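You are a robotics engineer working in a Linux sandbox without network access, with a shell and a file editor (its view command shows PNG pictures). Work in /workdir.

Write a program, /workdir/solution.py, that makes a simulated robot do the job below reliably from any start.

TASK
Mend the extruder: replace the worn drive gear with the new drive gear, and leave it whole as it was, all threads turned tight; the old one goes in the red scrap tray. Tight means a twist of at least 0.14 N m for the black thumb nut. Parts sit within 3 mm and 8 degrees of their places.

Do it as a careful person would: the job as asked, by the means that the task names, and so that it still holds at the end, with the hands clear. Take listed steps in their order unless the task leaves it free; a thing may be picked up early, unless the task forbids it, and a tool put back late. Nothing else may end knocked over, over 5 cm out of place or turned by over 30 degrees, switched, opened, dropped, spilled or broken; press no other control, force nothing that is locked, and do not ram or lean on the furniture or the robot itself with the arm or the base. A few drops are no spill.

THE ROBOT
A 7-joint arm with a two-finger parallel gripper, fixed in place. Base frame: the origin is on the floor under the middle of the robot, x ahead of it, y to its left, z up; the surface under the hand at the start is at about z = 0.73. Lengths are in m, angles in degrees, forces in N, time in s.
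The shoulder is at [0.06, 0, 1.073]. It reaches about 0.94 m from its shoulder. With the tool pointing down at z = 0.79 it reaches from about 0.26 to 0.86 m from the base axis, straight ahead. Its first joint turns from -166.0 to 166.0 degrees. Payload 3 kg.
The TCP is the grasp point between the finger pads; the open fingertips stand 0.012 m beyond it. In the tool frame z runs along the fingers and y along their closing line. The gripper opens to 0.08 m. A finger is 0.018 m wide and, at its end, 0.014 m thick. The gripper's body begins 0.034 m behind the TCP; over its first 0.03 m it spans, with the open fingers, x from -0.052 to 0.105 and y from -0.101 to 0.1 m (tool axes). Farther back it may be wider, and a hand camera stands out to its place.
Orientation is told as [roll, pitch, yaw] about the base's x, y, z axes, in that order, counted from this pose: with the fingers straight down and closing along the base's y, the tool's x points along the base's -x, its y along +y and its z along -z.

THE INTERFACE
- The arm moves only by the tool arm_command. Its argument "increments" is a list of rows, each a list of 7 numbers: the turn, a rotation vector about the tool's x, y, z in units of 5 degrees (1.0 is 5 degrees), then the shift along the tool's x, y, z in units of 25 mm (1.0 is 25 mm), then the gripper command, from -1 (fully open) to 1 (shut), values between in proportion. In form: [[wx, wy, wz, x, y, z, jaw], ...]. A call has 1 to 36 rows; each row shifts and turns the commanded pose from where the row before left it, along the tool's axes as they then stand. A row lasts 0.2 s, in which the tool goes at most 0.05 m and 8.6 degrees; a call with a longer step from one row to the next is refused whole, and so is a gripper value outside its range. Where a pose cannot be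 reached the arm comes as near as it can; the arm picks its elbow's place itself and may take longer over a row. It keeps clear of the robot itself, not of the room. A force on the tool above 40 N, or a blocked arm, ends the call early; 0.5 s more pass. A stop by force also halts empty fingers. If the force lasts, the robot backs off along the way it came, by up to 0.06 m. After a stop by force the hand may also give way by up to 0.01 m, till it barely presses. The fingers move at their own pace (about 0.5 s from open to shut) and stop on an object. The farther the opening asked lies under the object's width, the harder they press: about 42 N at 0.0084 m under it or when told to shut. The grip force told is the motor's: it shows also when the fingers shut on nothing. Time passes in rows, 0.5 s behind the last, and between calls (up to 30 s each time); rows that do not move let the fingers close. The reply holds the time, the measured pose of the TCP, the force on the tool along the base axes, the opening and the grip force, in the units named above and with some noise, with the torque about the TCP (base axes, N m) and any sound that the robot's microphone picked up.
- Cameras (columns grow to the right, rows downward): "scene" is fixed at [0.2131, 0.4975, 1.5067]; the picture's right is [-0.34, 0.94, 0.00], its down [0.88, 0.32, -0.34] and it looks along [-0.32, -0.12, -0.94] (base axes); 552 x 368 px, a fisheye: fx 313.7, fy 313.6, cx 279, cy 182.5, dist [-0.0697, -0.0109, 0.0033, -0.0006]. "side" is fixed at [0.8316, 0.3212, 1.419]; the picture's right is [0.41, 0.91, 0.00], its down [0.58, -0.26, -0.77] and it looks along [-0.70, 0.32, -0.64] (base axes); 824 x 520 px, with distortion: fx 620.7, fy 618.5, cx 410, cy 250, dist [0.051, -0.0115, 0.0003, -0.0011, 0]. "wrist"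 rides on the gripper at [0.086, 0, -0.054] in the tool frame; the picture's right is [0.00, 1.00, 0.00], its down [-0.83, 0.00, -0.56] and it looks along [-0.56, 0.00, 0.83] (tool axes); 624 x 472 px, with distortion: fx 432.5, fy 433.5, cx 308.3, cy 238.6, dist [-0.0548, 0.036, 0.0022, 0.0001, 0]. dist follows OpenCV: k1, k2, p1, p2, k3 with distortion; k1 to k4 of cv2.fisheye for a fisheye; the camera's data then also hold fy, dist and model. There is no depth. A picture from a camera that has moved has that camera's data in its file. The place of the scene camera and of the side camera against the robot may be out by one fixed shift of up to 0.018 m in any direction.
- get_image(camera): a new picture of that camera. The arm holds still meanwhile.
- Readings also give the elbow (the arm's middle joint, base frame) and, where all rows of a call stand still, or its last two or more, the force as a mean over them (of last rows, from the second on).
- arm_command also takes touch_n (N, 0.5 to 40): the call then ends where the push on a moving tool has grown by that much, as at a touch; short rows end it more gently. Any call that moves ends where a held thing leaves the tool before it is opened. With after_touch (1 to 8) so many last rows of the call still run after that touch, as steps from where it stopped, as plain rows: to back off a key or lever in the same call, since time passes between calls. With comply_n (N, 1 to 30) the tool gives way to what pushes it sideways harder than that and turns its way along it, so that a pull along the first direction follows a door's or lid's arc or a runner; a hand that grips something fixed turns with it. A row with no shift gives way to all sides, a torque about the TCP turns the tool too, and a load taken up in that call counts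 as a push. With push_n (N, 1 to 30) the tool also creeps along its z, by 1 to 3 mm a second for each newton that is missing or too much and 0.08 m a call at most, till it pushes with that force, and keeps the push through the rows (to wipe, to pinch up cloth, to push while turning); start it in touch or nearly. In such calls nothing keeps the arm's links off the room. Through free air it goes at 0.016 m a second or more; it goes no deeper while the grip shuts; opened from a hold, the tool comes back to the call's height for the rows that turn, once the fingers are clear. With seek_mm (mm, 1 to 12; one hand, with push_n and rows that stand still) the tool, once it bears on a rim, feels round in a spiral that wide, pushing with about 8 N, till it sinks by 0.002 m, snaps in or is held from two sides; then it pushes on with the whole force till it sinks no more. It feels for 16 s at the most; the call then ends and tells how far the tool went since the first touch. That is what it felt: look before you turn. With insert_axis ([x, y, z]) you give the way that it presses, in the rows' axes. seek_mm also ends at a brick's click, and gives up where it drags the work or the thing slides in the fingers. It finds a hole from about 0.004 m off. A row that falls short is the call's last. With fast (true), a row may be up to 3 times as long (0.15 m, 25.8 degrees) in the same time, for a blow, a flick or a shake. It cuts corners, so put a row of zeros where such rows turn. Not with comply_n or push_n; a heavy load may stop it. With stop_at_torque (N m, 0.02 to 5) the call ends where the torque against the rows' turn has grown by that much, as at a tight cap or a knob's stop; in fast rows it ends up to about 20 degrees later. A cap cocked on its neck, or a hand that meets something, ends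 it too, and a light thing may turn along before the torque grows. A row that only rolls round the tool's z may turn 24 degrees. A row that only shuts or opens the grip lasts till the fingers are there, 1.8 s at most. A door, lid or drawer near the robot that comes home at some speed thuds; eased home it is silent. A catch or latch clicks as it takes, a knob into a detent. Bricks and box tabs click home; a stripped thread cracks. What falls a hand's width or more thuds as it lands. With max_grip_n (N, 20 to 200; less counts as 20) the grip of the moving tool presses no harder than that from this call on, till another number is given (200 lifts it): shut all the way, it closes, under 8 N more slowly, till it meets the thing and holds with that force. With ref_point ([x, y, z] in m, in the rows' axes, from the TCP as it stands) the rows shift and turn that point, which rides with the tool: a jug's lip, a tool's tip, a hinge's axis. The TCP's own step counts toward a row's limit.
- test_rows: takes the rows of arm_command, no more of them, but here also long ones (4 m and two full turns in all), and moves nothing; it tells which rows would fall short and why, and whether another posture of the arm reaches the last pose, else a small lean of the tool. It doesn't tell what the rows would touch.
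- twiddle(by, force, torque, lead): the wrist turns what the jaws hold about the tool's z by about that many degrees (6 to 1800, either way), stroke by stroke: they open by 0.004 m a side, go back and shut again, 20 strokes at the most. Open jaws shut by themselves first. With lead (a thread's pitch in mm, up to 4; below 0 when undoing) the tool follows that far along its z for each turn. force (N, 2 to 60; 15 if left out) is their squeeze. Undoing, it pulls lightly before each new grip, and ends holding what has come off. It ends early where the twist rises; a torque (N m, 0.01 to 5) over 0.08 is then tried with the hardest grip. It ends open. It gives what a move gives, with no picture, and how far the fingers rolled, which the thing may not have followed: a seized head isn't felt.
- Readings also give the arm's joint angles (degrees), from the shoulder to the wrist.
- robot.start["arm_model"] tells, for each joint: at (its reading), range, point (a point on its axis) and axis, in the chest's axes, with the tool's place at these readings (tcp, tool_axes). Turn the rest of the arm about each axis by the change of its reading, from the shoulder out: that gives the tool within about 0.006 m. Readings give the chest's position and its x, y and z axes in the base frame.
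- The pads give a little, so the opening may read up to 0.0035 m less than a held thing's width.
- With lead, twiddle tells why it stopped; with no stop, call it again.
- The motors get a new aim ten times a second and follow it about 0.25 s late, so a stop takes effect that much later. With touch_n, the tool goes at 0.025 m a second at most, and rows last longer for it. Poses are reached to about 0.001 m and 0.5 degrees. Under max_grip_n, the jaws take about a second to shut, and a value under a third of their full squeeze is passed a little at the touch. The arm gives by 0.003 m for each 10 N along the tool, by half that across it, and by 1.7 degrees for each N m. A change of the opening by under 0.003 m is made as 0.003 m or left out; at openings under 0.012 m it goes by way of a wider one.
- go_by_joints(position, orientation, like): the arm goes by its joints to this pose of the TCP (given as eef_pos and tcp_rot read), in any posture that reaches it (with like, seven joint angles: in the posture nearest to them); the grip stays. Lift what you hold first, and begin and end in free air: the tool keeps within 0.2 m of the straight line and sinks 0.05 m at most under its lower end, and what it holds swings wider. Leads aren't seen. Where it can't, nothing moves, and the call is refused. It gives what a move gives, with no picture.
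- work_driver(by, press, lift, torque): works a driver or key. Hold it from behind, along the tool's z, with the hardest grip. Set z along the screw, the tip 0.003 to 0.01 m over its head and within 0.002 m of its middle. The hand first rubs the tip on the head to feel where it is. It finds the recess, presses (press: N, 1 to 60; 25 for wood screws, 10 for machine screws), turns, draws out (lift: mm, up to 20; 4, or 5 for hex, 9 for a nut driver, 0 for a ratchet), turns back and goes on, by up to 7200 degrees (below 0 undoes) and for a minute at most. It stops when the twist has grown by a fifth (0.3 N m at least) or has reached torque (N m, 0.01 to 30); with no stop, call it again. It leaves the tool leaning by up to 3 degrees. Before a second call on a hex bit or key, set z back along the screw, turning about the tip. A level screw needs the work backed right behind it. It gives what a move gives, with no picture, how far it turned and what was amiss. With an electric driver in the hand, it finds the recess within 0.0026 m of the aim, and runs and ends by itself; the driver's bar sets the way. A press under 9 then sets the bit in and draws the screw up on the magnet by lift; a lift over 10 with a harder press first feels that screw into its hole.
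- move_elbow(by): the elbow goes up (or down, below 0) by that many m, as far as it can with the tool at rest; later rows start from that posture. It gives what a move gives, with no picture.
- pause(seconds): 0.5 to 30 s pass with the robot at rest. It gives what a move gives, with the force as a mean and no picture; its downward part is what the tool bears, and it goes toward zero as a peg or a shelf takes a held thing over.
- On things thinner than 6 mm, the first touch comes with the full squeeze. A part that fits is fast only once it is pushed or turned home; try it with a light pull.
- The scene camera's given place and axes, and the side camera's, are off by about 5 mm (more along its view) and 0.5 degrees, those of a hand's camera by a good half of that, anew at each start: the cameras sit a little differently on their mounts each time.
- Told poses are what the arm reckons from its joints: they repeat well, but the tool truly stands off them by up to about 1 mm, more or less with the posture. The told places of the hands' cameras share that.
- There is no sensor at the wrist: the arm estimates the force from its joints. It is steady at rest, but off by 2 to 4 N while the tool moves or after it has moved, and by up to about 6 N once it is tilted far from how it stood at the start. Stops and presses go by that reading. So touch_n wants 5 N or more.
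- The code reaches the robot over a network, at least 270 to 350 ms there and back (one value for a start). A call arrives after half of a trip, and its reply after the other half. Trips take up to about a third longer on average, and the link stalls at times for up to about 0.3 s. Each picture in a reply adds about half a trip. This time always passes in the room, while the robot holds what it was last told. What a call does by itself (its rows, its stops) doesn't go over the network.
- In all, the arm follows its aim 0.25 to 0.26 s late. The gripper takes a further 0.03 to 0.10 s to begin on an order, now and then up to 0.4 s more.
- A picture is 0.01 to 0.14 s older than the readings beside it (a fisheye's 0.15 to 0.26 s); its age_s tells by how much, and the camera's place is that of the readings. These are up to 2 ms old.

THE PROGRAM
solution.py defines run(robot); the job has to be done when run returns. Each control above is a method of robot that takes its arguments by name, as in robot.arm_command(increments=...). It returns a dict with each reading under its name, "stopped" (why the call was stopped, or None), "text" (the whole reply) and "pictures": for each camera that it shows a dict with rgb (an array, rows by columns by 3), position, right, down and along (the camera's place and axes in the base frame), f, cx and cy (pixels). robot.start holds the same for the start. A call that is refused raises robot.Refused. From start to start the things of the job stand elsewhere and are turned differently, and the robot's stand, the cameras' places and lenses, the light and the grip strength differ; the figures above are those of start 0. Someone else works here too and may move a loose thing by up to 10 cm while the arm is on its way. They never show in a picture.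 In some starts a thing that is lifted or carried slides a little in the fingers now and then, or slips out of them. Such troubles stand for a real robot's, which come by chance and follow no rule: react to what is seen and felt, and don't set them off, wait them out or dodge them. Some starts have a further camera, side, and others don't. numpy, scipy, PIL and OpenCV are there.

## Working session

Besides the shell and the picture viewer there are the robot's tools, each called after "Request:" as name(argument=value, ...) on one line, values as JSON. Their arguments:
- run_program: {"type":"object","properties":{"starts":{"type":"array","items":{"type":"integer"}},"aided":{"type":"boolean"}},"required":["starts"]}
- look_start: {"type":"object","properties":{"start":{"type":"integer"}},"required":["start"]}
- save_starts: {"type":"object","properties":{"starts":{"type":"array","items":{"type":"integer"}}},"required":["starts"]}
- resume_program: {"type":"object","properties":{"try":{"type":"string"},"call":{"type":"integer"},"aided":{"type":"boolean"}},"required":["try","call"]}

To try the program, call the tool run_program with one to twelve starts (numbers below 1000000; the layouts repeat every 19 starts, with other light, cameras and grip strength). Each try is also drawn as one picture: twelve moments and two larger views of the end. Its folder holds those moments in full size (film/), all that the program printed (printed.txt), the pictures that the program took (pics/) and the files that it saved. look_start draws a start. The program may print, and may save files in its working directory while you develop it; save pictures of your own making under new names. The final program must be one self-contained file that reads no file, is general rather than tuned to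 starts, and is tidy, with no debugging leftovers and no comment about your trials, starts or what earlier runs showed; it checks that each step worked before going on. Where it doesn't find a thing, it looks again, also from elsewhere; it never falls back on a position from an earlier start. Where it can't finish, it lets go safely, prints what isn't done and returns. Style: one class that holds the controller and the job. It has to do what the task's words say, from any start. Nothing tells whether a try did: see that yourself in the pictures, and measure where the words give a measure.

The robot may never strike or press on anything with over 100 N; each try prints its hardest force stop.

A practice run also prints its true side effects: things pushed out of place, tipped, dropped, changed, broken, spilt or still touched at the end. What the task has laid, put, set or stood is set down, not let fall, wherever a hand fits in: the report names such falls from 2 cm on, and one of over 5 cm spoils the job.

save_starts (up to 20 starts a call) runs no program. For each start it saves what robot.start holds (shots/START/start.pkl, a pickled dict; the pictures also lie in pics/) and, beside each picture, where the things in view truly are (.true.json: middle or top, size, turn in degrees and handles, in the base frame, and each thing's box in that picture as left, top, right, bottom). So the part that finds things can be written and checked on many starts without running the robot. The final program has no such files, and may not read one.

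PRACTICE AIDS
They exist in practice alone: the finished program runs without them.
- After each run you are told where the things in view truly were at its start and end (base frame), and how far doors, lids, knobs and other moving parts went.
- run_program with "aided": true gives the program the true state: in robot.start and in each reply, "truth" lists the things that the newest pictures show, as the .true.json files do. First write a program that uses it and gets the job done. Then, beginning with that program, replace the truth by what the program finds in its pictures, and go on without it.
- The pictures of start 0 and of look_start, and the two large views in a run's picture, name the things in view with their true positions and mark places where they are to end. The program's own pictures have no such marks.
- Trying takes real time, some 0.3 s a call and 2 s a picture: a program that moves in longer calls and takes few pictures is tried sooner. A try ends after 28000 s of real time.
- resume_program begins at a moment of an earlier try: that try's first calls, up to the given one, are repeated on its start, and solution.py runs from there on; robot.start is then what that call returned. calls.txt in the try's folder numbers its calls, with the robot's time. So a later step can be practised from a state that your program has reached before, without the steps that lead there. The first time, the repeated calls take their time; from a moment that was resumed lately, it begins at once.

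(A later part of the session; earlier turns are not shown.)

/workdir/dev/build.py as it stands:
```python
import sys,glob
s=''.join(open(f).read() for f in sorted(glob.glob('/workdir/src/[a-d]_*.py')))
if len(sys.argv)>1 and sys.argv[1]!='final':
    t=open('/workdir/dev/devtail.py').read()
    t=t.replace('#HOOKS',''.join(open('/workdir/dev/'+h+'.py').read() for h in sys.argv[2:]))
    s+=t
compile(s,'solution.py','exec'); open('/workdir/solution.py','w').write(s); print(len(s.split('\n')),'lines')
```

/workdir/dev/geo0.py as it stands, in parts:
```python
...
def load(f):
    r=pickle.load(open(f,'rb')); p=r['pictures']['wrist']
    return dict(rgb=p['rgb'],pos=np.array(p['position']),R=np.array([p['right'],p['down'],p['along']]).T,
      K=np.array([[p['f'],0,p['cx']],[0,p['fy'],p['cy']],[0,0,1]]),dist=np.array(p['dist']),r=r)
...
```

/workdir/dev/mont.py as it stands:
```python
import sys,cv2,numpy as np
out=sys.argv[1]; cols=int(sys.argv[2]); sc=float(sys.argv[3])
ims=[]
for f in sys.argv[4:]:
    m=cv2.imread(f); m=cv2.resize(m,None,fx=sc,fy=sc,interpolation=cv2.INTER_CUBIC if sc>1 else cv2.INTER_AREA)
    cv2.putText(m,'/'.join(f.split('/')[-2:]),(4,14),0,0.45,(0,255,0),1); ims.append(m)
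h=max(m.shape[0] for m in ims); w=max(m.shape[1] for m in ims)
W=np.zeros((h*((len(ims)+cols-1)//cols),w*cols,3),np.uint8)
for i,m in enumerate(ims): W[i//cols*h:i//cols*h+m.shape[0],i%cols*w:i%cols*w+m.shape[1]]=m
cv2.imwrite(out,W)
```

Request:
run_program(starts=[2026,2027,2028,2029,2030,2031,2032,2033,2034,2035,2036,2037])

```text
start 2026: the program ran to its end; ended at 918 s after 486 calls; force stops 0; side effects: none; picture: runs/060_start2026/film.png
truly, at the start (base frame, m): new drive gear middle [0.14, 0.634, 0.739], turned 70.0 degrees; extruder cover middle [0.228, 0.615, 0.801], turned -8.0 degrees; black thumb nut middle [0.189, 0.621, 0.813], turned -8.0 degrees; black thumb nut middle [0.266, 0.61, 0.813], turned -8.0 degrees; feed knob middle [0.228, 0.615, 0.817], turned -8.0 degrees; red scrap tray top [0.279, 0.529, 0.734], turned -174.0 degrees; extruder leaflet middle [0.243, 0.79, 0.863], turned -4.0 degrees; blue fuse middle [-0.14, 0.619, 0.749], turned -8.0 degrees; red scrap tray middle [0.279, 0.529, 0.742], turned -174.0 degrees; grey relay middle [-0.159, 0.67, 0.753], turned -8.0 degrees; red fuse middle [-0.191, 0.626, 0.749], turned -8.0 degrees; fuse holder middle [-0.158, 0.674, 0.738], turned -8.0 degrees; green terminal plug middle [-0.151, 0.724, 0.748], turned -8.0 degrees
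truly, at the end (base frame, m): new drive gear middle [0.227, 0.616, 0.786], turned 71.0 degrees; extruder cover middle [0.228, 0.616, 0.801], turned -8.0 degrees; black thumb nut middle [0.189, 0.621, 0.813], turned -96.0 degrees; black thumb nut middle [0.266, 0.61, 0.813], turned 2.0 degrees; feed knob middle [0.228, 0.615, 0.817], turned -7.0 degrees; worn drive gear middle [0.28, 0.53, 0.743], turned -8.0 degrees; red scrap tray top [0.279, 0.53, 0.734], turned -174.0 degrees; red scrap tray middle [0.279, 0.53, 0.742], turned -174.0 degrees; extruder leaflet middle [0.243, 0.79, 0.863], turned -4.0 degrees; blue fuse middle [-0.14, 0.619, 0.749], turned -8.0 degrees
The extruder is mended and the worn gear is in the scrap tray.

start 2027: the program ran to its end; ended at 817 s after 434 calls; force stops 0; side effects: none; picture: runs/060_start2027/film.png
truly, at the start (base frame, m): new drive gear middle [0.024, 0.585, 0.739], turned 166.0 degrees; extruder cover middle [0.246, 0.7, 0.801], turned -3.0 degrees; black thumb nut middle [0.207, 0.702, 0.813], turned -3.0 degrees; black thumb nut middle [0.285, 0.698, 0.813], turned -3.0 degrees; feed knob middle [0.246, 0.7, 0.817], turned -3.0 degrees; worn drive gear middle [0.246, 0.7, 0.786], turned -3.0 degrees; red scrap tray top [0.34, 0.619, 0.734], turned -168.0 degrees; red scrap tray middle [0.34, 0.619, 0.742], turned -168.0 degrees; extruder leaflet middle [0.291, 0.85, 0.863], turned -9.0 degrees
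truly, at the end (base frame, m): new drive gear middle [0.246, 0.7, 0.786], turned 166.0 degrees; extruder cover middle [0.246, 0.7, 0.801], turned -4.0 degrees; black thumb nut middle [0.207, 0.702, 0.813], turned -62.0 degrees; black thumb nut middle [0.285, 0.698, 0.813], turned -115.0 degrees; feed knob middle [0.246, 0.7, 0.817], turned -3.0 degrees; worn drive gear middle [0.341, 0.619, 0.743], turned -3.0 degrees; red scrap tray top [0.34, 0.619, 0.734], turned -168.0 degrees; red scrap tray middle [0.34, 0.619, 0.742], turned -168.0 degrees; extruder leaflet middle [0.291, 0.85, 0.863], turned -9.0 degrees; blue fuse middle [-0.12, 0.673, 0.749], turned -3.0 degrees
The extruder is mended and the worn gear is in the scrap tray.

start 2028: the program ran to its end; ended at 884 s after 470 calls; force stops 1, the hardest at 40 N; side effects: none; picture: runs/060_start2028/film.png
truly, at the start (base frame, m): new drive gear middle [0.317, 0.65, 0.739], turned -140.0 degrees; extruder cover middle [0.24, 0.746, 0.801], turned -8.0 degrees; black thumb nut middle [0.202, 0.752, 0.813], turned -8.0 degrees; black thumb nut middle [0.279, 0.74, 0.813], turned -8.0 degrees; feed knob middle [0.24, 0.746, 0.817], turned -8.0 degrees; red scrap tray top [0.371, 0.722, 0.734], turned 160.0 degrees
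truly, at the end (base frame, m): new drive gear middle [0.241, 0.746, 0.786], turned -140.0 degrees; extruder cover middle [0.24, 0.747, 0.801], turned -8.0 degrees; black thumb nut middle [0.202, 0.752, 0.813], turned -44.0 degrees; black thumb nut middle [0.279, 0.74, 0.813], turned -119.0 degrees; feed knob middle [0.24, 0.746, 0.817], turned -8.0 degrees; worn drive gear middle [0.371, 0.721, 0.743], turned -53.0 degrees; red scrap tray top [0.371, 0.722, 0.734], turned 160.0 degrees; red scrap tray middle [0.371, 0.722, 0.742], turned 160.0 degrees; extruder leaflet middle [0.228, 0.944, 0.863], turned -12.0 degrees
The extruder is mended and the worn gear is in the scrap tray.

start 2029: the program ran to its end; ended at 813 s after 443 calls; force stops 0; side effects: none; picture: runs/060_start2029/film.png
truly, at the start (base frame, m): new drive gear middle [0.066, 0.528, 0.739], turned 18.0 degrees; extruder cover middle [0.197, 0.625, 0.801], turned -6.0 degrees; black thumb nut middle [0.158, 0.629, 0.813], turned -6.0 degrees; black thumb nut middle [0.236, 0.622, 0.813], turned -6.0 degrees; feed knob middle [0.197, 0.625, 0.817], turned -6.0 degrees; worn drive gear middle [0.197, 0.625, 0.786], turned -6.0 degrees; red scrap tray top [0.388, 0.627, 0.734], turned -6.0 degrees; red scrap tray middle [0.388, 0.627, 0.742], turned -6.0 degrees
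truly, at the end (base frame, m): new drive gear middle [0.197, 0.626, 0.786], turned 18.0 degrees; extruder cover middle [0.197, 0.625, 0.801], turned -6.0 degrees; black thumb nut middle [0.158, 0.629, 0.813], turned -45.0 degrees; black thumb nut middle [0.236, 0.622, 0.813], turned -116.0 degrees; feed knob middle [0.197, 0.625, 0.817], turned -5.0 degrees; worn drive gear middle [0.386, 0.626, 0.743], turned -6.0 degrees; red scrap tray top [0.388, 0.627, 0.734], turned -6.0 degrees; red scrap tray middle [0.388, 0.627, 0.742], turned -6.0 degrees; extruder leaflet middle [0.297, 0.834, 0.863], turned -5.0 degrees
The extruder is mended and the worn gear is in the scrap tray.

start 2030: the program ran to its end; ended at 843 s after 443 calls; force stops 0; side effects: none; picture: runs/060_start2030/film.png
truly, at the start (base frame, m): new drive gear middle [0.65, -0.012, 0.739], turned -148.0 degrees; extruder cover middle [0.601, -0.129, 0.801], turned -88.0 degrees; black thumb nut middle [0.6, -0.09, 0.813], turned -88.0 degrees; black thumb nut middle [0.603, -0.168, 0.813], turned -88.0 degrees; feed knob middle [0.601, -0.129, 0.817], turned -88.0 degrees; worn drive gear middle [0.601, -0.129, 0.786], turned -88.0 degrees; red scrap tray top [0.491, -0.123, 0.734], turned -126.0 degrees; red scrap tray middle [0.491, -0.123, 0.742], turned -126.0 degrees; extruder leaflet middle [0.825, -0.182, 0.863], turned -92.0 degrees
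truly, at the end (base frame, m): new drive gear middle [0.602, -0.128, 0.786], turned -158.0 degrees; extruder cover middle [0.602, -0.128, 0.801], turned -88.0 degrees; black thumb nut middle [0.6, -0.09, 0.813], turned 177.0 degrees; black thumb nut middle [0.603, -0.168, 0.813], turned 154.0 degrees; feed knob middle [0.601, -0.129, 0.817], turned -100.0 degrees; worn drive gear middle [0.491, -0.123, 0.743], turned -89.0 degrees; red scrap tray top [0.491, -0.123, 0.734], turned -126.0 degrees; red scrap tray middle [0.491, -0.123, 0.742], turned -126.0 degrees; extruder leaflet middle [0.825, -0.182, 0.863], turned -92.0 degrees
The extruder is mended and the worn gear is in the scrap tray.

start 2031: the program ran to its end; ended at 832 s after 439 calls; force stops 0; side effects: none; picture: runs/060_start2031/film.png
truly, at the start (base frame, m): new drive gear middle [0.237, 0.756, 0.739], turned 105.0 degrees; extruder cover middle [0.323, 0.694, 0.801], turned -4.0 degrees; black thumb nut middle [0.284, 0.697, 0.813], turned -4.0 degrees; black thumb nut middle [0.362, 0.692, 0.813], turned -4.0 degrees; feed knob middle [0.323, 0.694, 0.817], turned -4.0 degrees; worn drive gear middle [0.323, 0.694, 0.786], turned -4.0 degrees; red scrap tray top [0.372, 0.601, 0.734], turned -51.0 degrees; blue fuse middle [-0.043, 0.67, 0.749], turned -4.0 degrees; red fuse middle [-0.095, 0.673, 0.749], turned -4.0 degrees; grey relay middle [-0.066, 0.72, 0.753], turned -4.0 degrees
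truly, at the end (base frame, m): new drive gear middle [0.323, 0.695, 0.786], turned 95.0 degrees; extruder cover middle [0.324, 0.694, 0.801], turned -3.0 degrees; black thumb nut middle [0.284, 0.697, 0.813], turned -101.0 degrees; black thumb nut middle [0.362, 0.692, 0.813], turned -122.0 degrees; feed knob middle [0.323, 0.694, 0.817], turned -3.0 degrees; worn drive gear middle [0.371, 0.601, 0.743], turned -18.0 degrees; red scrap tray top [0.372, 0.601, 0.734], turned -51.0 degrees; red scrap tray middle [0.372, 0.601, 0.742], turned -51.0 degrees; extruder leaflet middle [0.41, 0.923, 0.863], turned -3.0 degrees; blue fuse middle [-0.043, 0.67, 0.749], turned -4.0 degrees
The extruder is mended and the worn gear is in the scrap tray.

start 2032: the program ran to its end; ended at 843 s after 463 calls; force stops 0; side effects: none; picture: runs/060_start2032/film.png
truly, at the start (base frame, m): new drive gear middle [0.566, 0.467, 0.739], turned 148.0 degrees; extruder cover middle [0.554, 0.538, 0.801], turned -35.0 degrees; black thumb nut middle [0.522, 0.561, 0.813], turned -35.0 degrees; black thumb nut middle [0.586, 0.516, 0.813], turned -35.0 degrees; feed knob middle [0.554, 0.538, 0.817], turned -35.0 degrees; worn drive gear middle [0.554, 0.538, 0.786], turned -35.0 degrees; red scrap tray top [0.446, 0.57, 0.734], turned -70.0 degrees; red scrap tray middle [0.446, 0.57, 0.742], turned -70.0 degrees
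truly, at the end (base frame, m): new drive gear middle [0.554, 0.538, 0.786], turned 149.0 degrees; extruder cover middle [0.554, 0.538, 0.801], turned -35.0 degrees; black thumb nut middle [0.522, 0.561, 0.813], turned -125.0 degrees; black thumb nut middle [0.586, 0.516, 0.813], turned -146.0 degrees; feed knob middle [0.554, 0.538, 0.817], turned -35.0 degrees; worn drive gear middle [0.447, 0.57, 0.743], turned -50.0 degrees; red scrap tray top [0.446, 0.57, 0.734], turned -70.0 degrees; red scrap tray middle [0.446, 0.57, 0.742], turned -70.0 degrees; extruder leaflet middle [0.743, 0.681, 0.863], turned -31.0 degrees
The extruder is mended and the worn gear is in the scrap tray.

start 2033: the program ran to its end; ended at 837 s after 450 calls; force stops 0; side effects: none; picture: runs/060_start2033/film.png
truly, at the start (base frame, m): new drive gear middle [0.188, 0.586, 0.739], turned -101.0 degrees; extruder cover middle [0.284, 0.689, 0.801], turned -11.0 degrees; black thumb nut middle [0.246, 0.697, 0.813], turned -11.0 degrees; black thumb nut middle [0.322, 0.682, 0.813], turned -11.0 degrees; feed knob middle [0.284, 0.689, 0.817], turned -11.0 degrees; worn drive gear middle [0.284, 0.689, 0.786], turned -11.0 degrees; red scrap tray top [0.474, 0.672, 0.734], turned -11.0 degrees
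truly, at the end (base frame, m): new drive gear middle [0.284, 0.69, 0.786], turned -101.0 degrees; extruder cover middle [0.284, 0.69, 0.801], turned -11.0 degrees; black thumb nut middle [0.246, 0.697, 0.813], turned -98.0 degrees; black thumb nut middle [0.322, 0.682, 0.813], turned -130.0 degrees; feed knob middle [0.284, 0.689, 0.817], turned -11.0 degrees; worn drive gear middle [0.473, 0.674, 0.743], turned -11.0 degrees; red scrap tray top [0.474, 0.673, 0.734], turned -11.0 degrees; red scrap tray middle [0.474, 0.673, 0.742], turned -11.0 degrees; extruder leaflet middle [0.265, 0.937, 0.863], turned -10.0 degrees
The extruder is mended and the worn gear is in the scrap tray.

start 2034: the program ran to its end; ended at 921 s after 474 calls; force stops 0; side effects: none; picture: runs/060_start2034/film.png
truly, at the start (base frame, m): new drive gear middle [0.232, 0.69, 0.739], turned 121.0 degrees; extruder cover middle [0.319, 0.723, 0.801], turned -9.0 degrees; black thumb nut middle [0.281, 0.729, 0.813], turned -9.0 degrees; black thumb nut middle [0.358, 0.717, 0.813], turned -9.0 degrees; feed knob middle [0.319, 0.723, 0.817], turned -9.0 degrees; worn drive gear middle [0.319, 0.723, 0.786], turned -9.0 degrees; red scrap tray top [0.424, 0.743, 0.734], turned -133.0 degrees
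truly, at the end (base frame, m): new drive gear middle [0.319, 0.723, 0.786], turned -39.0 degrees; extruder cover middle [0.319, 0.723, 0.801], turned -9.0 degrees; black thumb nut middle [0.281, 0.729, 0.813], turned -100.0 degrees; black thumb nut middle [0.358, 0.717, 0.813], turned -133.0 degrees; feed knob middle [0.319, 0.723, 0.817], turned -9.0 degrees; worn drive gear middle [0.417, 0.73, 0.743], turned -68.0 degrees; red scrap tray top [0.425, 0.743, 0.734], turned -133.0 degrees; red scrap tray middle [0.425, 0.743, 0.742], turned -133.0 degrees; extruder leaflet middle [0.325, 0.937, 0.863], turned -9.0 degrees
The extruder is mended and the worn gear is in the scrap tray.

start 2035: the program ran to its end; ended at 835 s after 438 calls; force stops 0; side effects: none; picture: runs/060_start2035/film.png
truly, at the start (base frame, m): new drive gear middle [0.0, 0.648, 0.739], turned -39.0 degrees; extruder cover middle [0.051, 0.728, 0.801], turned 10.0 degrees; black thumb nut middle [0.013, 0.721, 0.813], turned 10.0 degrees; black thumb nut middle [0.09, 0.735, 0.813], turned 10.0 degrees; feed knob middle [0.051, 0.728, 0.817], turned 10.0 degrees; worn drive gear middle [0.051, 0.728, 0.786], turned 10.0 degrees; red scrap tray top [0.174, 0.779, 0.734], turned -107.0 degrees; blue fuse middle [-0.299, 0.618, 0.749], turned 10.0 degrees; red fuse middle [-0.35, 0.609, 0.749], turned 10.0 degrees; grey relay middle [-0.333, 0.661, 0.753], turned 10.0 degrees; fuse holder middle [-0.334, 0.665, 0.738], turned 10.0 degrees; green terminal plug middle [-0.343, 0.714, 0.748], turned 10.0 degrees
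truly, at the end (base frame, m): new drive gear middle [0.051, 0.728, 0.786], turned -28.0 degrees; extruder cover middle [0.052, 0.728, 0.801], turned 10.0 degrees; black thumb nut middle [0.013, 0.721, 0.813], turned -79.0 degrees; black thumb nut middle [0.09, 0.735, 0.813], turned -101.0 degrees; feed knob middle [0.051, 0.728, 0.817], turned 10.0 degrees; worn drive gear middle [0.176, 0.779, 0.743], turned 70.0 degrees; red scrap tray top [0.174, 0.779, 0.734], turned -107.0 degrees; red scrap tray middle [0.174, 0.779, 0.742], turned -107.0 degrees; extruder leaflet middle [-0.032, 0.943, 0.863], turned 9.0 degrees; blue fuse middle [-0.299, 0.618, 0.749], turned 10.0 degrees
The extruder is mended and the worn gear is in the scrap tray.

start 2036: the program ran to its end; ended at 843 s after 454 calls; force stops 0; side effects: none; picture: runs/060_start2036/film.png
truly, at the start (base frame, m): new drive gear middle [0.04, 0.678, 0.739], turned 26.0 degrees; extruder cover middle [0.251, 0.675, 0.801], turned -5.0 degrees; black thumb nut middle [0.212, 0.679, 0.813], turned -5.0 degrees; black thumb nut middle [0.29, 0.672, 0.813], turned -5.0 degrees; feed knob middle [0.251, 0.675, 0.817], turned -5.0 degrees; worn drive gear middle [0.251, 0.675, 0.786], turned -5.0 degrees; red scrap tray top [0.18, 0.582, 0.734], turned 176.0 degrees
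truly, at the end (base frame, m): new drive gear middle [0.251, 0.676, 0.786], turned 47.0 degrees; extruder cover middle [0.25, 0.675, 0.801], turned -5.0 degrees; black thumb nut middle [0.212, 0.679, 0.813], turned -95.0 degrees; black thumb nut middle [0.29, 0.672, 0.813], turned 121.0 degrees; feed knob middle [0.251, 0.675, 0.817], turned -5.0 degrees; worn drive gear middle [0.18, 0.583, 0.743], turned -5.0 degrees; red scrap tray top [0.18, 0.582, 0.734], turned 176.0 degrees; red scrap tray middle [0.18, 0.582, 0.742], turned 176.0 degrees; extruder leaflet middle [0.205, 0.861, 0.863], turned 7.0 degrees
The extruder is mended and the worn gear is in the scrap tray.

start 2037: the program ran to its end; ended at 824 s after 448 calls; force stops 0; side effects: none; picture: runs/060_start2037/film.png
truly, at the start (base frame, m): new drive gear middle [0.59, -0.374, 0.739], turned -28.0 degrees; extruder cover middle [0.533, -0.396, 0.801], turned -99.0 degrees; black thumb nut middle [0.539, -0.357, 0.813], turned -99.0 degrees; black thumb nut middle [0.527, -0.434, 0.813], turned -99.0 degrees; feed knob middle [0.533, -0.396, 0.817], turned -99.0 degrees; worn drive gear middle [0.533, -0.396, 0.786], turned -99.0 degrees; red scrap tray top [0.432, -0.403, 0.734], turned -110.0 degrees; red scrap tray middle [0.432, -0.403, 0.742], turned -110.0 degrees
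truly, at the end (base frame, m): new drive gear middle [0.533, -0.395, 0.786], turned -30.0 degrees; extruder cover middle [0.534, -0.396, 0.801], turned -99.0 degrees; black thumb nut middle [0.539, -0.357, 0.813], turned 149.0 degrees; black thumb nut middle [0.527, -0.434, 0.813], turned 127.0 degrees; feed knob middle [0.533, -0.396, 0.817], turned -99.0 degrees; worn drive gear middle [0.433, -0.403, 0.743], turned -99.0 degrees; red scrap tray top [0.432, -0.403, 0.734], turned -110.0 degrees; red scrap tray middle [0.432, -0.403, 0.742], turned -110.0 degrees; extruder leaflet middle [0.773, -0.358, 0.863], turned -100.0 degrees
The extruder is mended and the worn gear is in the scrap tray.
```

```bash
cd /workdir && for d in runs/060_*; do echo -n "${d#runs/060_start}:$(grep -c get_image $d/calls.txt) "; done; echo; grep -v "arm_command$\|get_image$" runs/060_start2028/calls.txt | head; for s in 2026 2028 2030 2034; do python dev/mont.py dev/m_$s.png 10 0.27 $(ls runs/060_start$s/pics/*_wrist.png | tail -n +9); done
```

```text
2026:46 2027:41 2028:50 2029:41 2030:41 2031:42 2032:46 2033:45 2034:50 2035:41 2036:41 2037:43 
```

View /workdir/dev/m_2028.png

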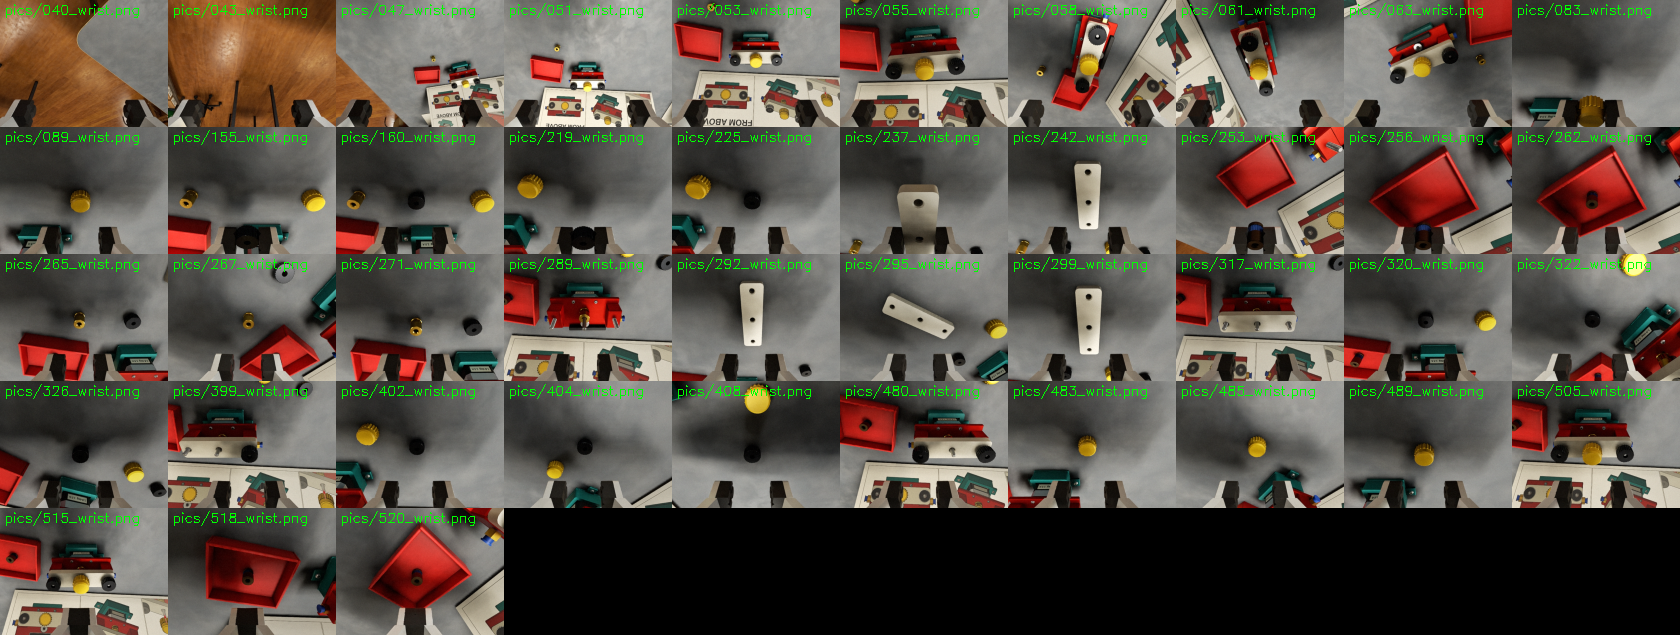

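```bash
cd /workdir && python dev/mont.py dev/a.png 6 0.4 $(ls runs/060_start2028/pics/*_wrist.png | head -12); head -50 runs/060_start2028/calls.txt | awk '{printf "%s:%s%s ", $1,$2,($4=="get_image"?"*":($4=="arm_command"?"":$4))}'; echo; grep -n "def find_extruder" -A40 src/d_job.py; python - <<'EOF'
import json,glob
for f in sorted(glob.glob('/workdir/runs/060_start2028/pics/*.json'))[:16]:
    j=json.load(open(f)); print(f.split('/')[-1], j.get('position'), j.get('along'))
EOF
```

```text
1:1.7 2:2.1* 3:6.6 4:6.9* 5:10.2 6:12.2 7:12.6* 8:15.9 9:17.9 10:20.0 11:20.3* 12:24.2 13:26.2 14:28.4 15:30.6 16:30.9* 17:33.2 18:35.5 19:37.7 20:39.9 21:42.0 22:42.4* 23:47.0 24:49.4 25:51.5 26:54.6 27:56.9 28:57.2* 29:60.2 30:63.4 31:63.8* 32:68.2 33:68.5* 34:72.2 35:74.4 36:74.8* 37:78.7 38:80.5 39:80.8* 40:82.6 41:83.0* 42:84.5 43:84.9* 44:87.9 45:88.2* 46:94.4 47:94.8* 48:98.2 49:98.5* 50:100.4 
529:    def find_extruder(self):
530-        """Sweeps the bench with the camera and confirms what it finds from in front."""
531-        start, height = azimuth(self.p), self.p[2]
532-        for radius, z in ((0.45, height), (0.52, BENCH + 0.3)):
533-            for swing in (0, -30, 30, -60, 60, -90, 90):
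534-                self.swing_to(orbit(np.clip(start + swing, -110, 100), radius, z, -8))
535-                first = self.picture()
536-                if not self.spot_extruder(first):
537-                    continue
538-                front = self.at(0, -0.15, 0.27)
539-                self.swing_to(pose(orbit(azimuth(front), 0.45, front[2]).p, self.yaw(90)))
540-                self.move(pose(front, self.yaw(90)))
541-                second = self.picture()
542-                if refine([second], self.assemble(), [], SLIDING, 25) > SURE:
543-                    return [second, first]
544-        raise RuntimeError('the extruder is nowhere to be seen')
545-
546-    def feel_knob(self):
547-        """How high above its expected place the shut fingertips meet the knob."""
548-        self.jaws(0.)
549-        if not self.travel(pose(self.at(0, 0, KNOB_TOUCH + 0.02), self.yaw(180))):
550-            raise RuntimeError('the hand does not get to the feed knob')
551-        return self.touch_down(self.at(0, 0, KNOB_TOUCH - 0.014)[2]) - self.at(0, 0, KNOB_TOUCH)[2]
552-
553-    def survey(self):
554-        """Measures the extruder's pose along with the camera's seat, maps the bench and finds the loose things."""
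555-        views = self.find_extruder()
556-        steps = (np.arange(CELLS) - CELLS // 2) * CELL
557-        self.cells = self.frame.t + np.stack(np.meshgrid(steps, steps, [0], indexing='ij'), -1)[:, :, 0]
558-        self.move(pose(self.at(0, -0.03, 0.22), self.yaw(90)))
559-        views.append(self.picture())
560-        for swing, z in ((0, 0.15), (-70, 0.155), (80, 0.155), (160, 0.16)):
561-            self.move(pose(self.at(0, 0, z), azimuth(self.frame.t) + swing))
562-            views.append(self.picture())
563-        if refine(views[2:], self.assemble(), [], (0.02, 0.02, 0.003, 0, 0, 0.2), 30, self.fix) < SURE:
564-            raise RuntimeError('the extruder does not look as it should')
565-        height = self.feel_knob()
566-        self.shift(UP * 0.02)
567-        if abs(height) > 0.011:
568-            raise RuntimeError('the feed knob is not felt where it is seen')
569-        self.frame.t[2] = self.cells[..., 2] = self.frame.t[2] + height
000_scene.json [0.2338, -0.4876, 1.3561] [0.642, 0.5764, -0.5055]
000_side.json [-0.2415, 0.404, 1.5806] [0.6135, 0.2112, -0.761]
000_wrist.json [0.3338, 0.2412, 1.06] [0.5628, 0.0012, -0.8266]
002_wrist.json [0.3572, 0.1982, 1.0479] [0.555, 0.3756, -0.7422]
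005_wrist.json [0.4147, 0.0232, 1.0474] [0.67, 0.0447, -0.741]
009_wrist.json [0.2173, 0.3197, 1.0466] [0.2973, 0.6017, -0.7413]
014_wrist.json [0.3787, -0.1568, 1.0473] [0.603, -0.3029, -0.7381]
021_wrist.json [0.0363, 0.3559, 1.0473] [-0.0433, 0.6731, -0.7384]
028_wrist.json [0.2583, -0.2968, 1.0462] [0.3766, -0.558, -0.7394]
036_wrist.json [-0.0016, 0.3504, 1.0463] [-0.1164, 0.6672, -0.7357]
040_wrist.json [0.414, 0.2385, 1.0711] [0.5567, 0.3778, -0.7398]
043_wrist.json [0.4852, 0.029, 1.0706] [0.672, 0.0438, -0.7393]
047_wrist.json [0.2482, 0.3818, 1.0707] [0.2942, 0.6073, -0.7381]
051_wrist.json [0.2124, 0.5113, 1.0532] [0.077, 0.5581, -0.8262]
053_wrist.json [0.2281, 0.6303, 1.0033] [0.0823, 0.5543, -0.8283]
055_wrist.json [0.2244, 0.6615, 0.9332] [0.1385, 0.5487, -0.8245]
```

View /workdir/dev/a.png

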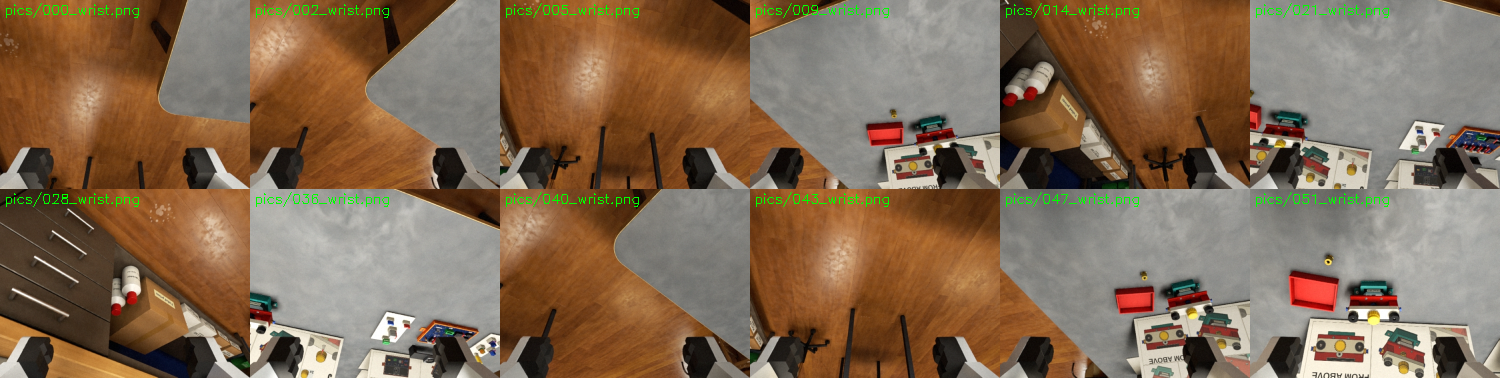

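```bash
cd /workdir && grep -n "def swing_to" -A16 src/d_job.py; cat dev/h_mast.py; python dev/build.py dev h_nat
```

```text
259:    def swing_to(self, goal):
260-        """Sweeps to a pose; an arm that is caught behind the robot's mast is lifted over its top."""
261-        if not self.sweep_to(goal) and azimuth(self.p) > max(azimuth(goal.p), 100):
262-            over = orbit(170, 0.45, 1.15), orbit(178, 0.33, 1.8, -75), orbit(75, 0.33, 1.8, -75), orbit(75, 0.45, 1.1)
263-            if not all(self.sweep_to(stop) for stop in (*over, goal)):
264-                raise RuntimeError('the arm is caught behind the mast')
265-
266-    # ------------------------------------------------------------ what stands where
267-
268-    def at(self, x, y, z):
269-        return self.frame.t + self.frame.R @ [x, y, z]
270-
271-    def yaw(self, against_extruder):
272-        return bearing(self.frame.R) + against_extruder
273-
274-    def seated(self, part, above=0.):
275-        return posed(part, self.frame.R, self.at(*part.seat) + UP * above)
def _run(s):
    def show(t): r=s.reading; print(t,np.round(r['eef_pos'],2).tolist(),'az %.0f yaw %.0f'%(azimuth(s.p),s.here.yaw),np.round(r['joint angles']).tolist(),np.round(r['elbow'],2).tolist(),r['stopped'],[x[-70:] for x in r['text'].split('\n') if 'reach' in x])
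    def post(a,r,z,pitch=0): return pose([*(SHOULDER+r*turn(a)[:,0])[:2],z],a,pitch)
    a=azimuth(s.p); z=s.p[2]
    s.sweep_to(post(a,0.45,z,pitch=-8))
    s.sweep_to(post(75,0.45,z)); show('swing')
    if azimuth(s.p)<80: return
    for t,g in (('back',post(170,0.45,1.15)),('up',post(178,0.33,1.8,-75)),('round',post(75,0.33,1.8,-75)),('down',post(75,0.45,1.1))):
        s.sweep_to(g); show(t)
    s.picture()
Dev.run=_run
1600 lines
```

Request:
run_program(starts=[2028,2030], aided=true)

```text
start 2028: the program ran to its end; ended at 930 s after 485 calls; force stops 0; side effects: none; picture: runs/061_start2028/film.png
truly, at the start (base frame, m): new drive gear middle [0.317, 0.65, 0.739], turned -140.0 degrees; extruder cover middle [0.24, 0.746, 0.801], turned -8.0 degrees; black thumb nut middle [0.202, 0.752, 0.813], turned -8.0 degrees; black thumb nut middle [0.279, 0.74, 0.813], turned -8.0 degrees; feed knob middle [0.24, 0.746, 0.817], turned -8.0 degrees; red scrap tray top [0.371, 0.722, 0.734], turned 160.0 degrees
truly, at the end (base frame, m): new drive gear middle [0.24, 0.746, 0.786], turned -140.0 degrees; extruder cover middle [0.241, 0.746, 0.801], turned -9.0 degrees; black thumb nut middle [0.202, 0.752, 0.813], turned -33.0 degrees; black thumb nut middle [0.279, 0.74, 0.813], turned -117.0 degrees; feed knob middle [0.24, 0.746, 0.817], turned -8.0 degrees; worn drive gear middle [0.372, 0.722, 0.743], turned -53.0 degrees; red scrap tray top [0.371, 0.722, 0.734], turned 160.0 degrees; red scrap tray middle [0.371, 0.722, 0.742], turned 160.0 degrees; extruder leaflet middle [0.228, 0.944, 0.863], turned -12.0 degrees
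493 cover sought [-20, -179, 4] -> loose [-50, -230, 4] tilt 0 (true 0 err 2)
The extruder is mended and the worn gear is in the scrap tray.
time 930 calls 485 pictures 55 cpu 29

start 2030: the program ran to its end; ended at 832 s after 435 calls; force stops 0; side effects: none; picture: runs/061_start2030/film.png
truly, at the start (base frame, m): new drive gear middle [0.65, -0.012, 0.739], turned -148.0 degrees; extruder cover middle [0.601, -0.129, 0.801], turned -88.0 degrees; black thumb nut middle [0.6, -0.09, 0.813], turned -88.0 degrees; black thumb nut middle [0.603, -0.168, 0.813], turned -88.0 degrees; feed knob middle [0.601, -0.129, 0.817], turned -88.0 degrees; worn drive gear middle [0.601, -0.129, 0.786], turned -88.0 degrees; red scrap tray top [0.491, -0.123, 0.734], turned -126.0 degrees; red scrap tray middle [0.491, -0.123, 0.742], turned -126.0 degrees; extruder leaflet middle [0.825, -0.182, 0.863], turned -92.0 degrees
truly, at the end (base frame, m): new drive gear middle [0.601, -0.129, 0.786], turned -158.0 degrees; extruder cover middle [0.602, -0.128, 0.801], turned -88.0 degrees; black thumb nut middle [0.6, -0.09, 0.813], turned 180.0 degrees; black thumb nut middle [0.603, -0.168, 0.813], turned 155.0 degrees; feed knob middle [0.601, -0.129, 0.817], turned -88.0 degrees; worn drive gear middle [0.492, -0.123, 0.743], turned -88.0 degrees; red scrap tray top [0.491, -0.123, 0.734], turned -126.0 degrees; red scrap tray middle [0.491, -0.123, 0.742], turned -126.0 degrees; extruder leaflet middle [0.825, -0.182, 0.863], turned -92.0 degrees
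The extruder is mended and the worn gear is in the scrap tray.
time 832 calls 435 pictures 41 cpu 14
```

```bash
cd /workdir && python - <<'EOF'
def segs(f):
    out=[];cur=[];t0=0
    for l in open(f):
        p=l.split(); t=float(p[1]); d=t-t0; t0=t
        if p[3]=='get_image': out.append((int(p[0]),cur)); cur=[]
        else: cur.append(round(d,1))
    out.append((0,cur)); return out
a,b=segs('runs/060_start2028/calls.txt'),segs('runs/061_start2028/calls.txt')
def show(x,y):
    if len(x[1])!=len(y[1]) or any(abs(p-q)>0.45 for p,q in zip(x[1],y[1])): print(x[0],x[1][:24],'\n   ',y[1][:24])
for x,y in list(zip(a,b))[:33]: show(x,y)
print('...')
for x,y in list(zip(a[::-1],b[::-1]))[:17][::-1]: show(x,y)
EOF
grep -n "~\|push" runs/061_start2028/log.txt | cut -c1-230 | grep -v "torque\|twist" | head -20; grep -n "def sweep_to" -A16 src/d_job.py
```

```text
7 [3.3, 2.0] 
    [3.2, 2.8]
11 [3.3, 2.0, 2.1] 
    [3.9, 2.1, 2.0]
16 [3.9, 2.0, 2.2, 2.2] 
    [3.7, 2.7, 2.1, 2.8]
28 [4.6, 2.4, 2.1, 3.1, 2.3] 
    [4.0, 2.4, 2.3, 3.0, 2.2]
47 [6.2] 
    [5.4]
65 [1.9, 2.8, 1.3, 3.3, 1.5, 1.0, 2.5, 1.1, 1.0, 1.2, 1.8, 1.5, 2.0, 3.6, 1.2] 
    [1.9, 2.8, 1.2, 3.3, 1.5, 1.0, 2.5, 1.1, 1.0, 1.2, 1.0, 1.8, 1.4, 2.1, 3.7, 1.2]
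125 [1.8, 1.7, 3.1, 1.0, 1.0, 1.1, 1.8, 1.2, 1.0, 2.8, 1.2, 3.3, 1.5, 1.2, 2.9, 1.0, 3.2, 1.5, 1.2, 2.8, 1.9, 3.2, 1.4, 1.3] 
    [1.7, 1.5, 3.1, 1.1, 1.1, 1.0, 1.8, 1.4, 1.0, 2.8, 1.7, 3.2, 1.5, 1.2, 2.8, 1.6, 3.3, 1.4, 1.2, 2.9, 1.2, 3.3, 1.4, 1.2]
183 [1.2, 1.6, 3.2, 1.1, 1.8, 1.2, 1.0, 2.9, 1.2, 3.3, 1.4, 1.2, 2.9, 1.2, 3.4, 1.5, 1.2, 2.9, 1.2, 3.3, 1.4, 1.3, 2.8, 1.2] 
    [1.3, 1.4, 3.2, 1.1, 1.1, 1.8, 1.2, 1.1, 2.8, 1.2, 3.3, 1.4, 1.3, 2.8, 1.2, 3.3, 1.4, 1.2, 3.0, 1.0, 3.2, 1.4, 1.3, 2.8]
199 [1.4, 1.5, 3.4, 1.3, 1.0, 1.8, 1.3, 2.6, 3.6, 1.3] 
    [1.5, 1.4, 4.2, 2.0, 1.0, 1.0, 1.9, 1.2, 2.7, 3.6, 1.3]
214 [1.4, 1.5, 1.9, 1.7, 1.8, 1.2, 3.5, 1.0, 2.4] 
    [1.4, 1.5, 1.8, 1.7, 1.0, 1.0, 1.8, 1.3, 3.4, 1.1, 2.3]
222 [2.6, 2.7, 1.4, 2.0] 
    [2.7, 2.4, 1.9, 2.0]
248 [1.6, 1.9, 1.2, 1.8, 1.4, 1.8, 1.0, 1.2, 1.0, 2.8, 1.4, 5.8, 1.3, 2.0, 1.3, 1.0] 
    [1.7, 1.0, 1.0, 2.0, 1.3, 1.8, 1.4, 1.6, 1.1, 2.5, 5.3, 1.3, 1.8, 1.3, 1.1]
...
274 [1.8, 1.0, 1.1, 1.8, 1.3, 1.8, 1.3, 3.4, 1.1, 1.0, 1.1, 4.3, 1.2, 1.8, 1.1, 3.6] 
    [1.8, 1.9, 1.2, 1.8, 1.3, 8.3, 1.5, 1.0, 1.0, 4.5, 1.7, 2.0, 1.1, 3.6]
277 [1.8, 1.6] 
    [2.5, 2.2]
351 [1.6, 1.0, 1.9, 1.2, 1.8, 1.3, 5.1, 1.0, 3.2, 2.8, 1.7, 1.2, 1.7, 3.2, 1.7, 1.2, 2.8, 1.9, 3.2, 1.6, 1.3, 2.8, 1.7, 3.2] 
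    [1.6, 1.8, 1.3, 1.8, 1.3, 5.5, 1.0, 2.7, 1.7, 4.8, 2.9, 1.6, 1.3, 1.2, 3.2, 1.6, 1.3, 2.9, 1.4, 3.4, 1.6, 1.2, 2.9, 1.5]
428 [1.6, 1.3, 1.9, 1.3, 1.8, 1.3, 3.2, 1.0, 3.6, 2.9, 1.7, 1.2, 1.3, 3.2, 1.6, 1.2, 2.9, 1.0, 3.2, 1.6, 1.3, 2.8, 1.1, 3.4] 
    [1.6, 1.8, 1.3, 1.8, 1.3, 3.5, 1.0, 3.1, 2.8, 1.6, 1.2, 1.2, 3.2, 1.7, 1.2, 2.9, 1.2, 3.2, 1.6, 1.3, 2.8, 1.2, 3.2, 1.7]
453 [1.6, 1.0, 1.9, 1.6, 1.9, 1.3, 3.4, 1.0, 1.0, 2.9, 1.4, 3.8, 1.2, 1.9, 3.5] 
    [1.6, 1.1, 1.1, 1.9, 1.6, 1.8, 1.5, 3.5, 1.0, 1.1, 1.1, 3.5, 5.1, 1.2, 2.0, 3.7]
30: 120.7 #63      ~ ['heard: pop']  [0.2406, 0.7464, 0.843] F [0.7, -0.1, -1.3] w 0.023
169: 580.5 #307      push [0.2016, 0.7523, 0.8261] [0.7, -0.3, 0.7]
170: 580.5 #307      ~ [] stopped in row 3: it sank and bears again, or is held from two sides; the commanded pose is now the measured one [0.2016, 0.7523, 0.8261] F [0.7, -0.3, 0.7] w 0.0188
223: 886.9 #464      push [0.2415, 0.7462, 0.8223] [0.0, 1.3, -0.1]
224: 886.9 #464      ~ ['heard: snap'] stopped in row 3: it sank and bears again, or is held from two sides; the commanded pose is now the measured one [0.2415, 0.7462, 0.8223] F [0.0, 1.3, -0.1] w 0.023
252:    def sweep_to(self, goal):
253-        """Goes to a pose along an arc round the robot; tells whether it got there."""
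254-        start, end = ([azimuth(at.p), distance(at.p[:2], SHOULDER[:2]), at.p[2], at.yaw, at.pitch]
255-                      for at in (self.here, goal))
256-        way = np.linspace(start, end, int(abs(end[0] - start[0]) / 35) + 2)[1:]
257-        return all(self.move(pose(orbit(*stop[:3]).p, *stop[3:])) for stop in way)
258-
259-    def swing_to(self, goal):
260-        """Sweeps to a pose; an arm that is caught behind the robot's mast is lifted over its top."""
261-        if not self.sweep_to(goal) and azimuth(self.p) > max(azimuth(goal.p), 100):
262-            over = orbit(170, 0.45, 1.15), orbit(178, 0.33, 1.8, -75), orbit(75, 0.33, 1.8, -75), orbit(75, 0.45, 1.1)
263-            if not all(self.sweep_to(stop) for stop in (*over, goal)):
264-                raise RuntimeError('the arm is caught behind the mast')
265-
266-    # ------------------------------------------------------------ what stands where
267-
268-    def at(self, x, y, z):
```

View /workdir/dev/m_2030.png

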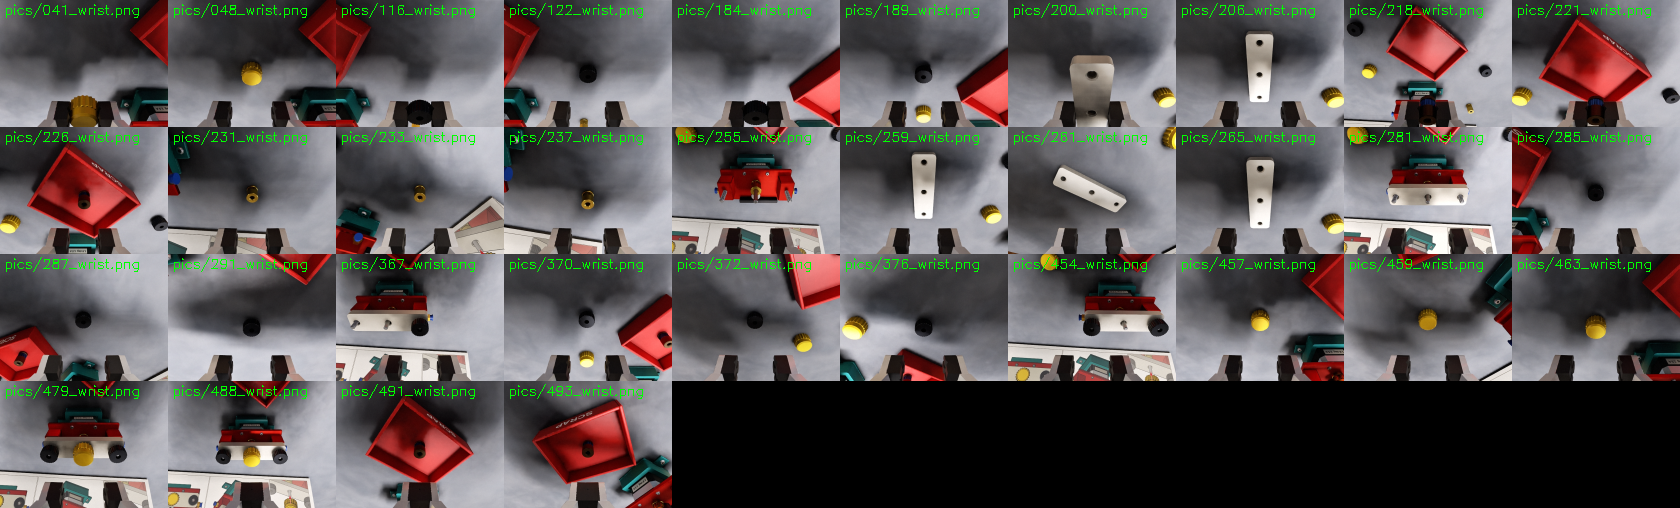

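```bash
cd /workdir && cat > solution.py <<'EOF'
def run(robot):
    print(robot.start['stopped'], robot.start['eef_pos'], robot.start['ft_force'], [l for l in robot.start['text'].split('\n') if 'heard' in l])
EOF
sed -n 436,470p runs/060_start2028/calls.txt | awk '{printf "%s:%s%s ", $1,$2,($4=="get_image"?"*":"")}'
```

```text
436:823.1 437:823.5* 438:825.1 439:826.1 440:828.0 441:829.6 442:831.5 443:832.8 444:836.2 445:837.2 446:838.2 447:841.1 448:842.5 449:846.3 450:847.5 451:849.4 452:852.9 453:853.2* 454:854.7 455:858.2 456:859.3 457:862.6 458:864.1 459:865.3 460:866.7 461:870.1 462:870.5* 463:872.4 464:874.0 465:874.4* 466:877.3 467:877.6* 468:880.0 469:881.2 470:883.9 
```

Request:
resume_program(try="060_start2028", call=449, aided=true)

```text
start 2028: the program ran to its end; ended at 846 s after 0 calls; force stops 1, the hardest at 40 N; side effects: ext wheel is still touched; picture: runs/062_start2028/film.png
truly, at the start (base frame, m): new drive gear middle [0.317, 0.65, 0.739], turned -140.0 degrees; extruder cover middle [0.24, 0.746, 0.801], turned -8.0 degrees; black thumb nut middle [0.202, 0.752, 0.813], turned -8.0 degrees; black thumb nut middle [0.279, 0.74, 0.813], turned -8.0 degrees; feed knob middle [0.24, 0.746, 0.817], turned -8.0 degrees; red scrap tray top [0.371, 0.722, 0.734], turned 160.0 degrees
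truly, at the end (base frame, m): new drive gear middle [0.241, 0.746, 0.786], turned -140.0 degrees; extruder cover middle [0.24, 0.747, 0.801], turned -8.0 degrees; black thumb nut middle [0.202, 0.752, 0.813], turned -44.0 degrees; black thumb nut middle [0.279, 0.74, 0.813], turned -119.0 degrees; feed knob middle [0.24, 0.746, 0.817], turned -8.0 degrees; red scrap tray top [0.371, 0.722, 0.734], turned 160.0 degrees; red scrap tray middle [0.371, 0.722, 0.742], turned 160.0 degrees; extruder leaflet middle [0.228, 0.944, 0.863], turned -12.0 degrees
stopped in row 3: it sank and bears again, or is held from two sides; the commanded pose is now the measured one [0.2411, 0.7463, 0.8228] [1.1, 1.7, 0.4] ['heard: snap']
```

Request:
resume_program(try="060_start2028", call=62, aided=true)

```text
start 2028: the program ran to its end; ended at 122 s after 0 calls; force stops 0; side effects: ext wheel is still touched; picture: runs/063_start2028/film.png
truly, at the start (base frame, m): new drive gear middle [0.317, 0.65, 0.739], turned -140.0 degrees; extruder cover middle [0.24, 0.746, 0.801], turned -8.0 degrees; black thumb nut middle [0.202, 0.752, 0.813], turned -8.0 degrees; black thumb nut middle [0.279, 0.74, 0.813], turned -8.0 degrees; feed knob middle [0.24, 0.746, 0.817], turned -8.0 degrees; red scrap tray top [0.371, 0.722, 0.734], turned 160.0 degrees
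truly, at the end (base frame, m): new drive gear middle [0.317, 0.65, 0.739], turned -140.0 degrees; extruder cover middle [0.24, 0.746, 0.801], turned -8.0 degrees; black thumb nut middle [0.202, 0.752, 0.813], turned -8.0 degrees; black thumb nut middle [0.279, 0.74, 0.813], turned -8.0 degrees; feed knob middle [0.241, 0.746, 0.837], turned -8.0 degrees; red scrap tray top [0.371, 0.722, 0.734], turned 160.0 degrees; red scrap tray middle [0.371, 0.722, 0.742], turned 160.0 degrees; extruder leaflet middle [0.228, 0.944, 0.863], turned -12.0 degrees
None [0.2408, 0.7464, 0.8427] [0.3, -1.3, -0.7] ['heard: pop']
```

Request:
resume_program(try="060_start2028", call=243, aided=true)

```text
start 2028: the program ran to its end; ended at 461 s after 0 calls; force stops 1, the hardest at 40 N; side effects: ext gear is still touched; picture: runs/064_start2028/film.png
truly, at the start (base frame, m): new drive gear middle [0.317, 0.65, 0.739], turned -140.0 degrees; extruder cover middle [0.24, 0.746, 0.801], turned -8.0 degrees; black thumb nut middle [0.202, 0.752, 0.813], turned -8.0 degrees; black thumb nut middle [0.279, 0.74, 0.813], turned -8.0 degrees; feed knob middle [0.24, 0.746, 0.817], turned -8.0 degrees; red scrap tray top [0.371, 0.722, 0.734], turned 160.0 degrees
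truly, at the end (base frame, m): new drive gear middle [0.241, 0.746, 0.787], turned -140.0 degrees; extruder cover middle [0.194, 0.572, 0.734], turned -98.0 degrees; black thumb nut middle [0.248, 0.663, 0.737], turned -172.0 degrees; feed knob middle [0.17, 0.677, 0.739], turned -98.0 degrees; red scrap tray top [0.371, 0.722, 0.734], turned 160.0 degrees; red scrap tray middle [0.371, 0.722, 0.742], turned 160.0 degrees; extruder leaflet middle [0.228, 0.944, 0.863], turned -12.0 degrees
stopped in row 3: it sank and bears again, or is held from two sides; the commanded pose is now the measured one [0.2404, 0.7461, 0.7955] [0.0, 0.4, 0.8] []
```

Request:
resume_program(try="060_start2028", call=242, aided=true)

```text
start 2028: the program ran to its end; ended at 455 s after 0 calls; force stops 1, the hardest at 40 N; side effects: ext gear is still touched; picture: runs/065_start2028/film.png
truly, at the start (base frame, m): new drive gear middle [0.317, 0.65, 0.739], turned -140.0 degrees; extruder cover middle [0.24, 0.746, 0.801], turned -8.0 degrees; black thumb nut middle [0.202, 0.752, 0.813], turned -8.0 degrees; black thumb nut middle [0.279, 0.74, 0.813], turned -8.0 degrees; feed knob middle [0.24, 0.746, 0.817], turned -8.0 degrees; red scrap tray top [0.371, 0.722, 0.734], turned 160.0 degrees
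truly, at the end (base frame, m): new drive gear middle [0.24, 0.747, 0.826], turned -140.0 degrees; extruder cover middle [0.194, 0.572, 0.734], turned -98.0 degrees; black thumb nut middle [0.248, 0.663, 0.737], turned -172.0 degrees; black thumb nut middle [0.113, 0.704, 0.737], turned -170.0 degrees; feed knob middle [0.17, 0.677, 0.739], turned -98.0 degrees; red scrap tray top [0.371, 0.722, 0.734], turned 160.0 degrees; red scrap tray middle [0.371, 0.722, 0.742], turned 160.0 degrees; extruder leaflet middle [0.228, 0.944, 0.863], turned -12.0 degrees
stopped in row 3: the force on the tool changed by as much as was asked; the commanded pose now lies on the row's line, as far along as the tool got [0.2402, 0.7468, 0.835] [0.3, 0.6, 0.6] []
```

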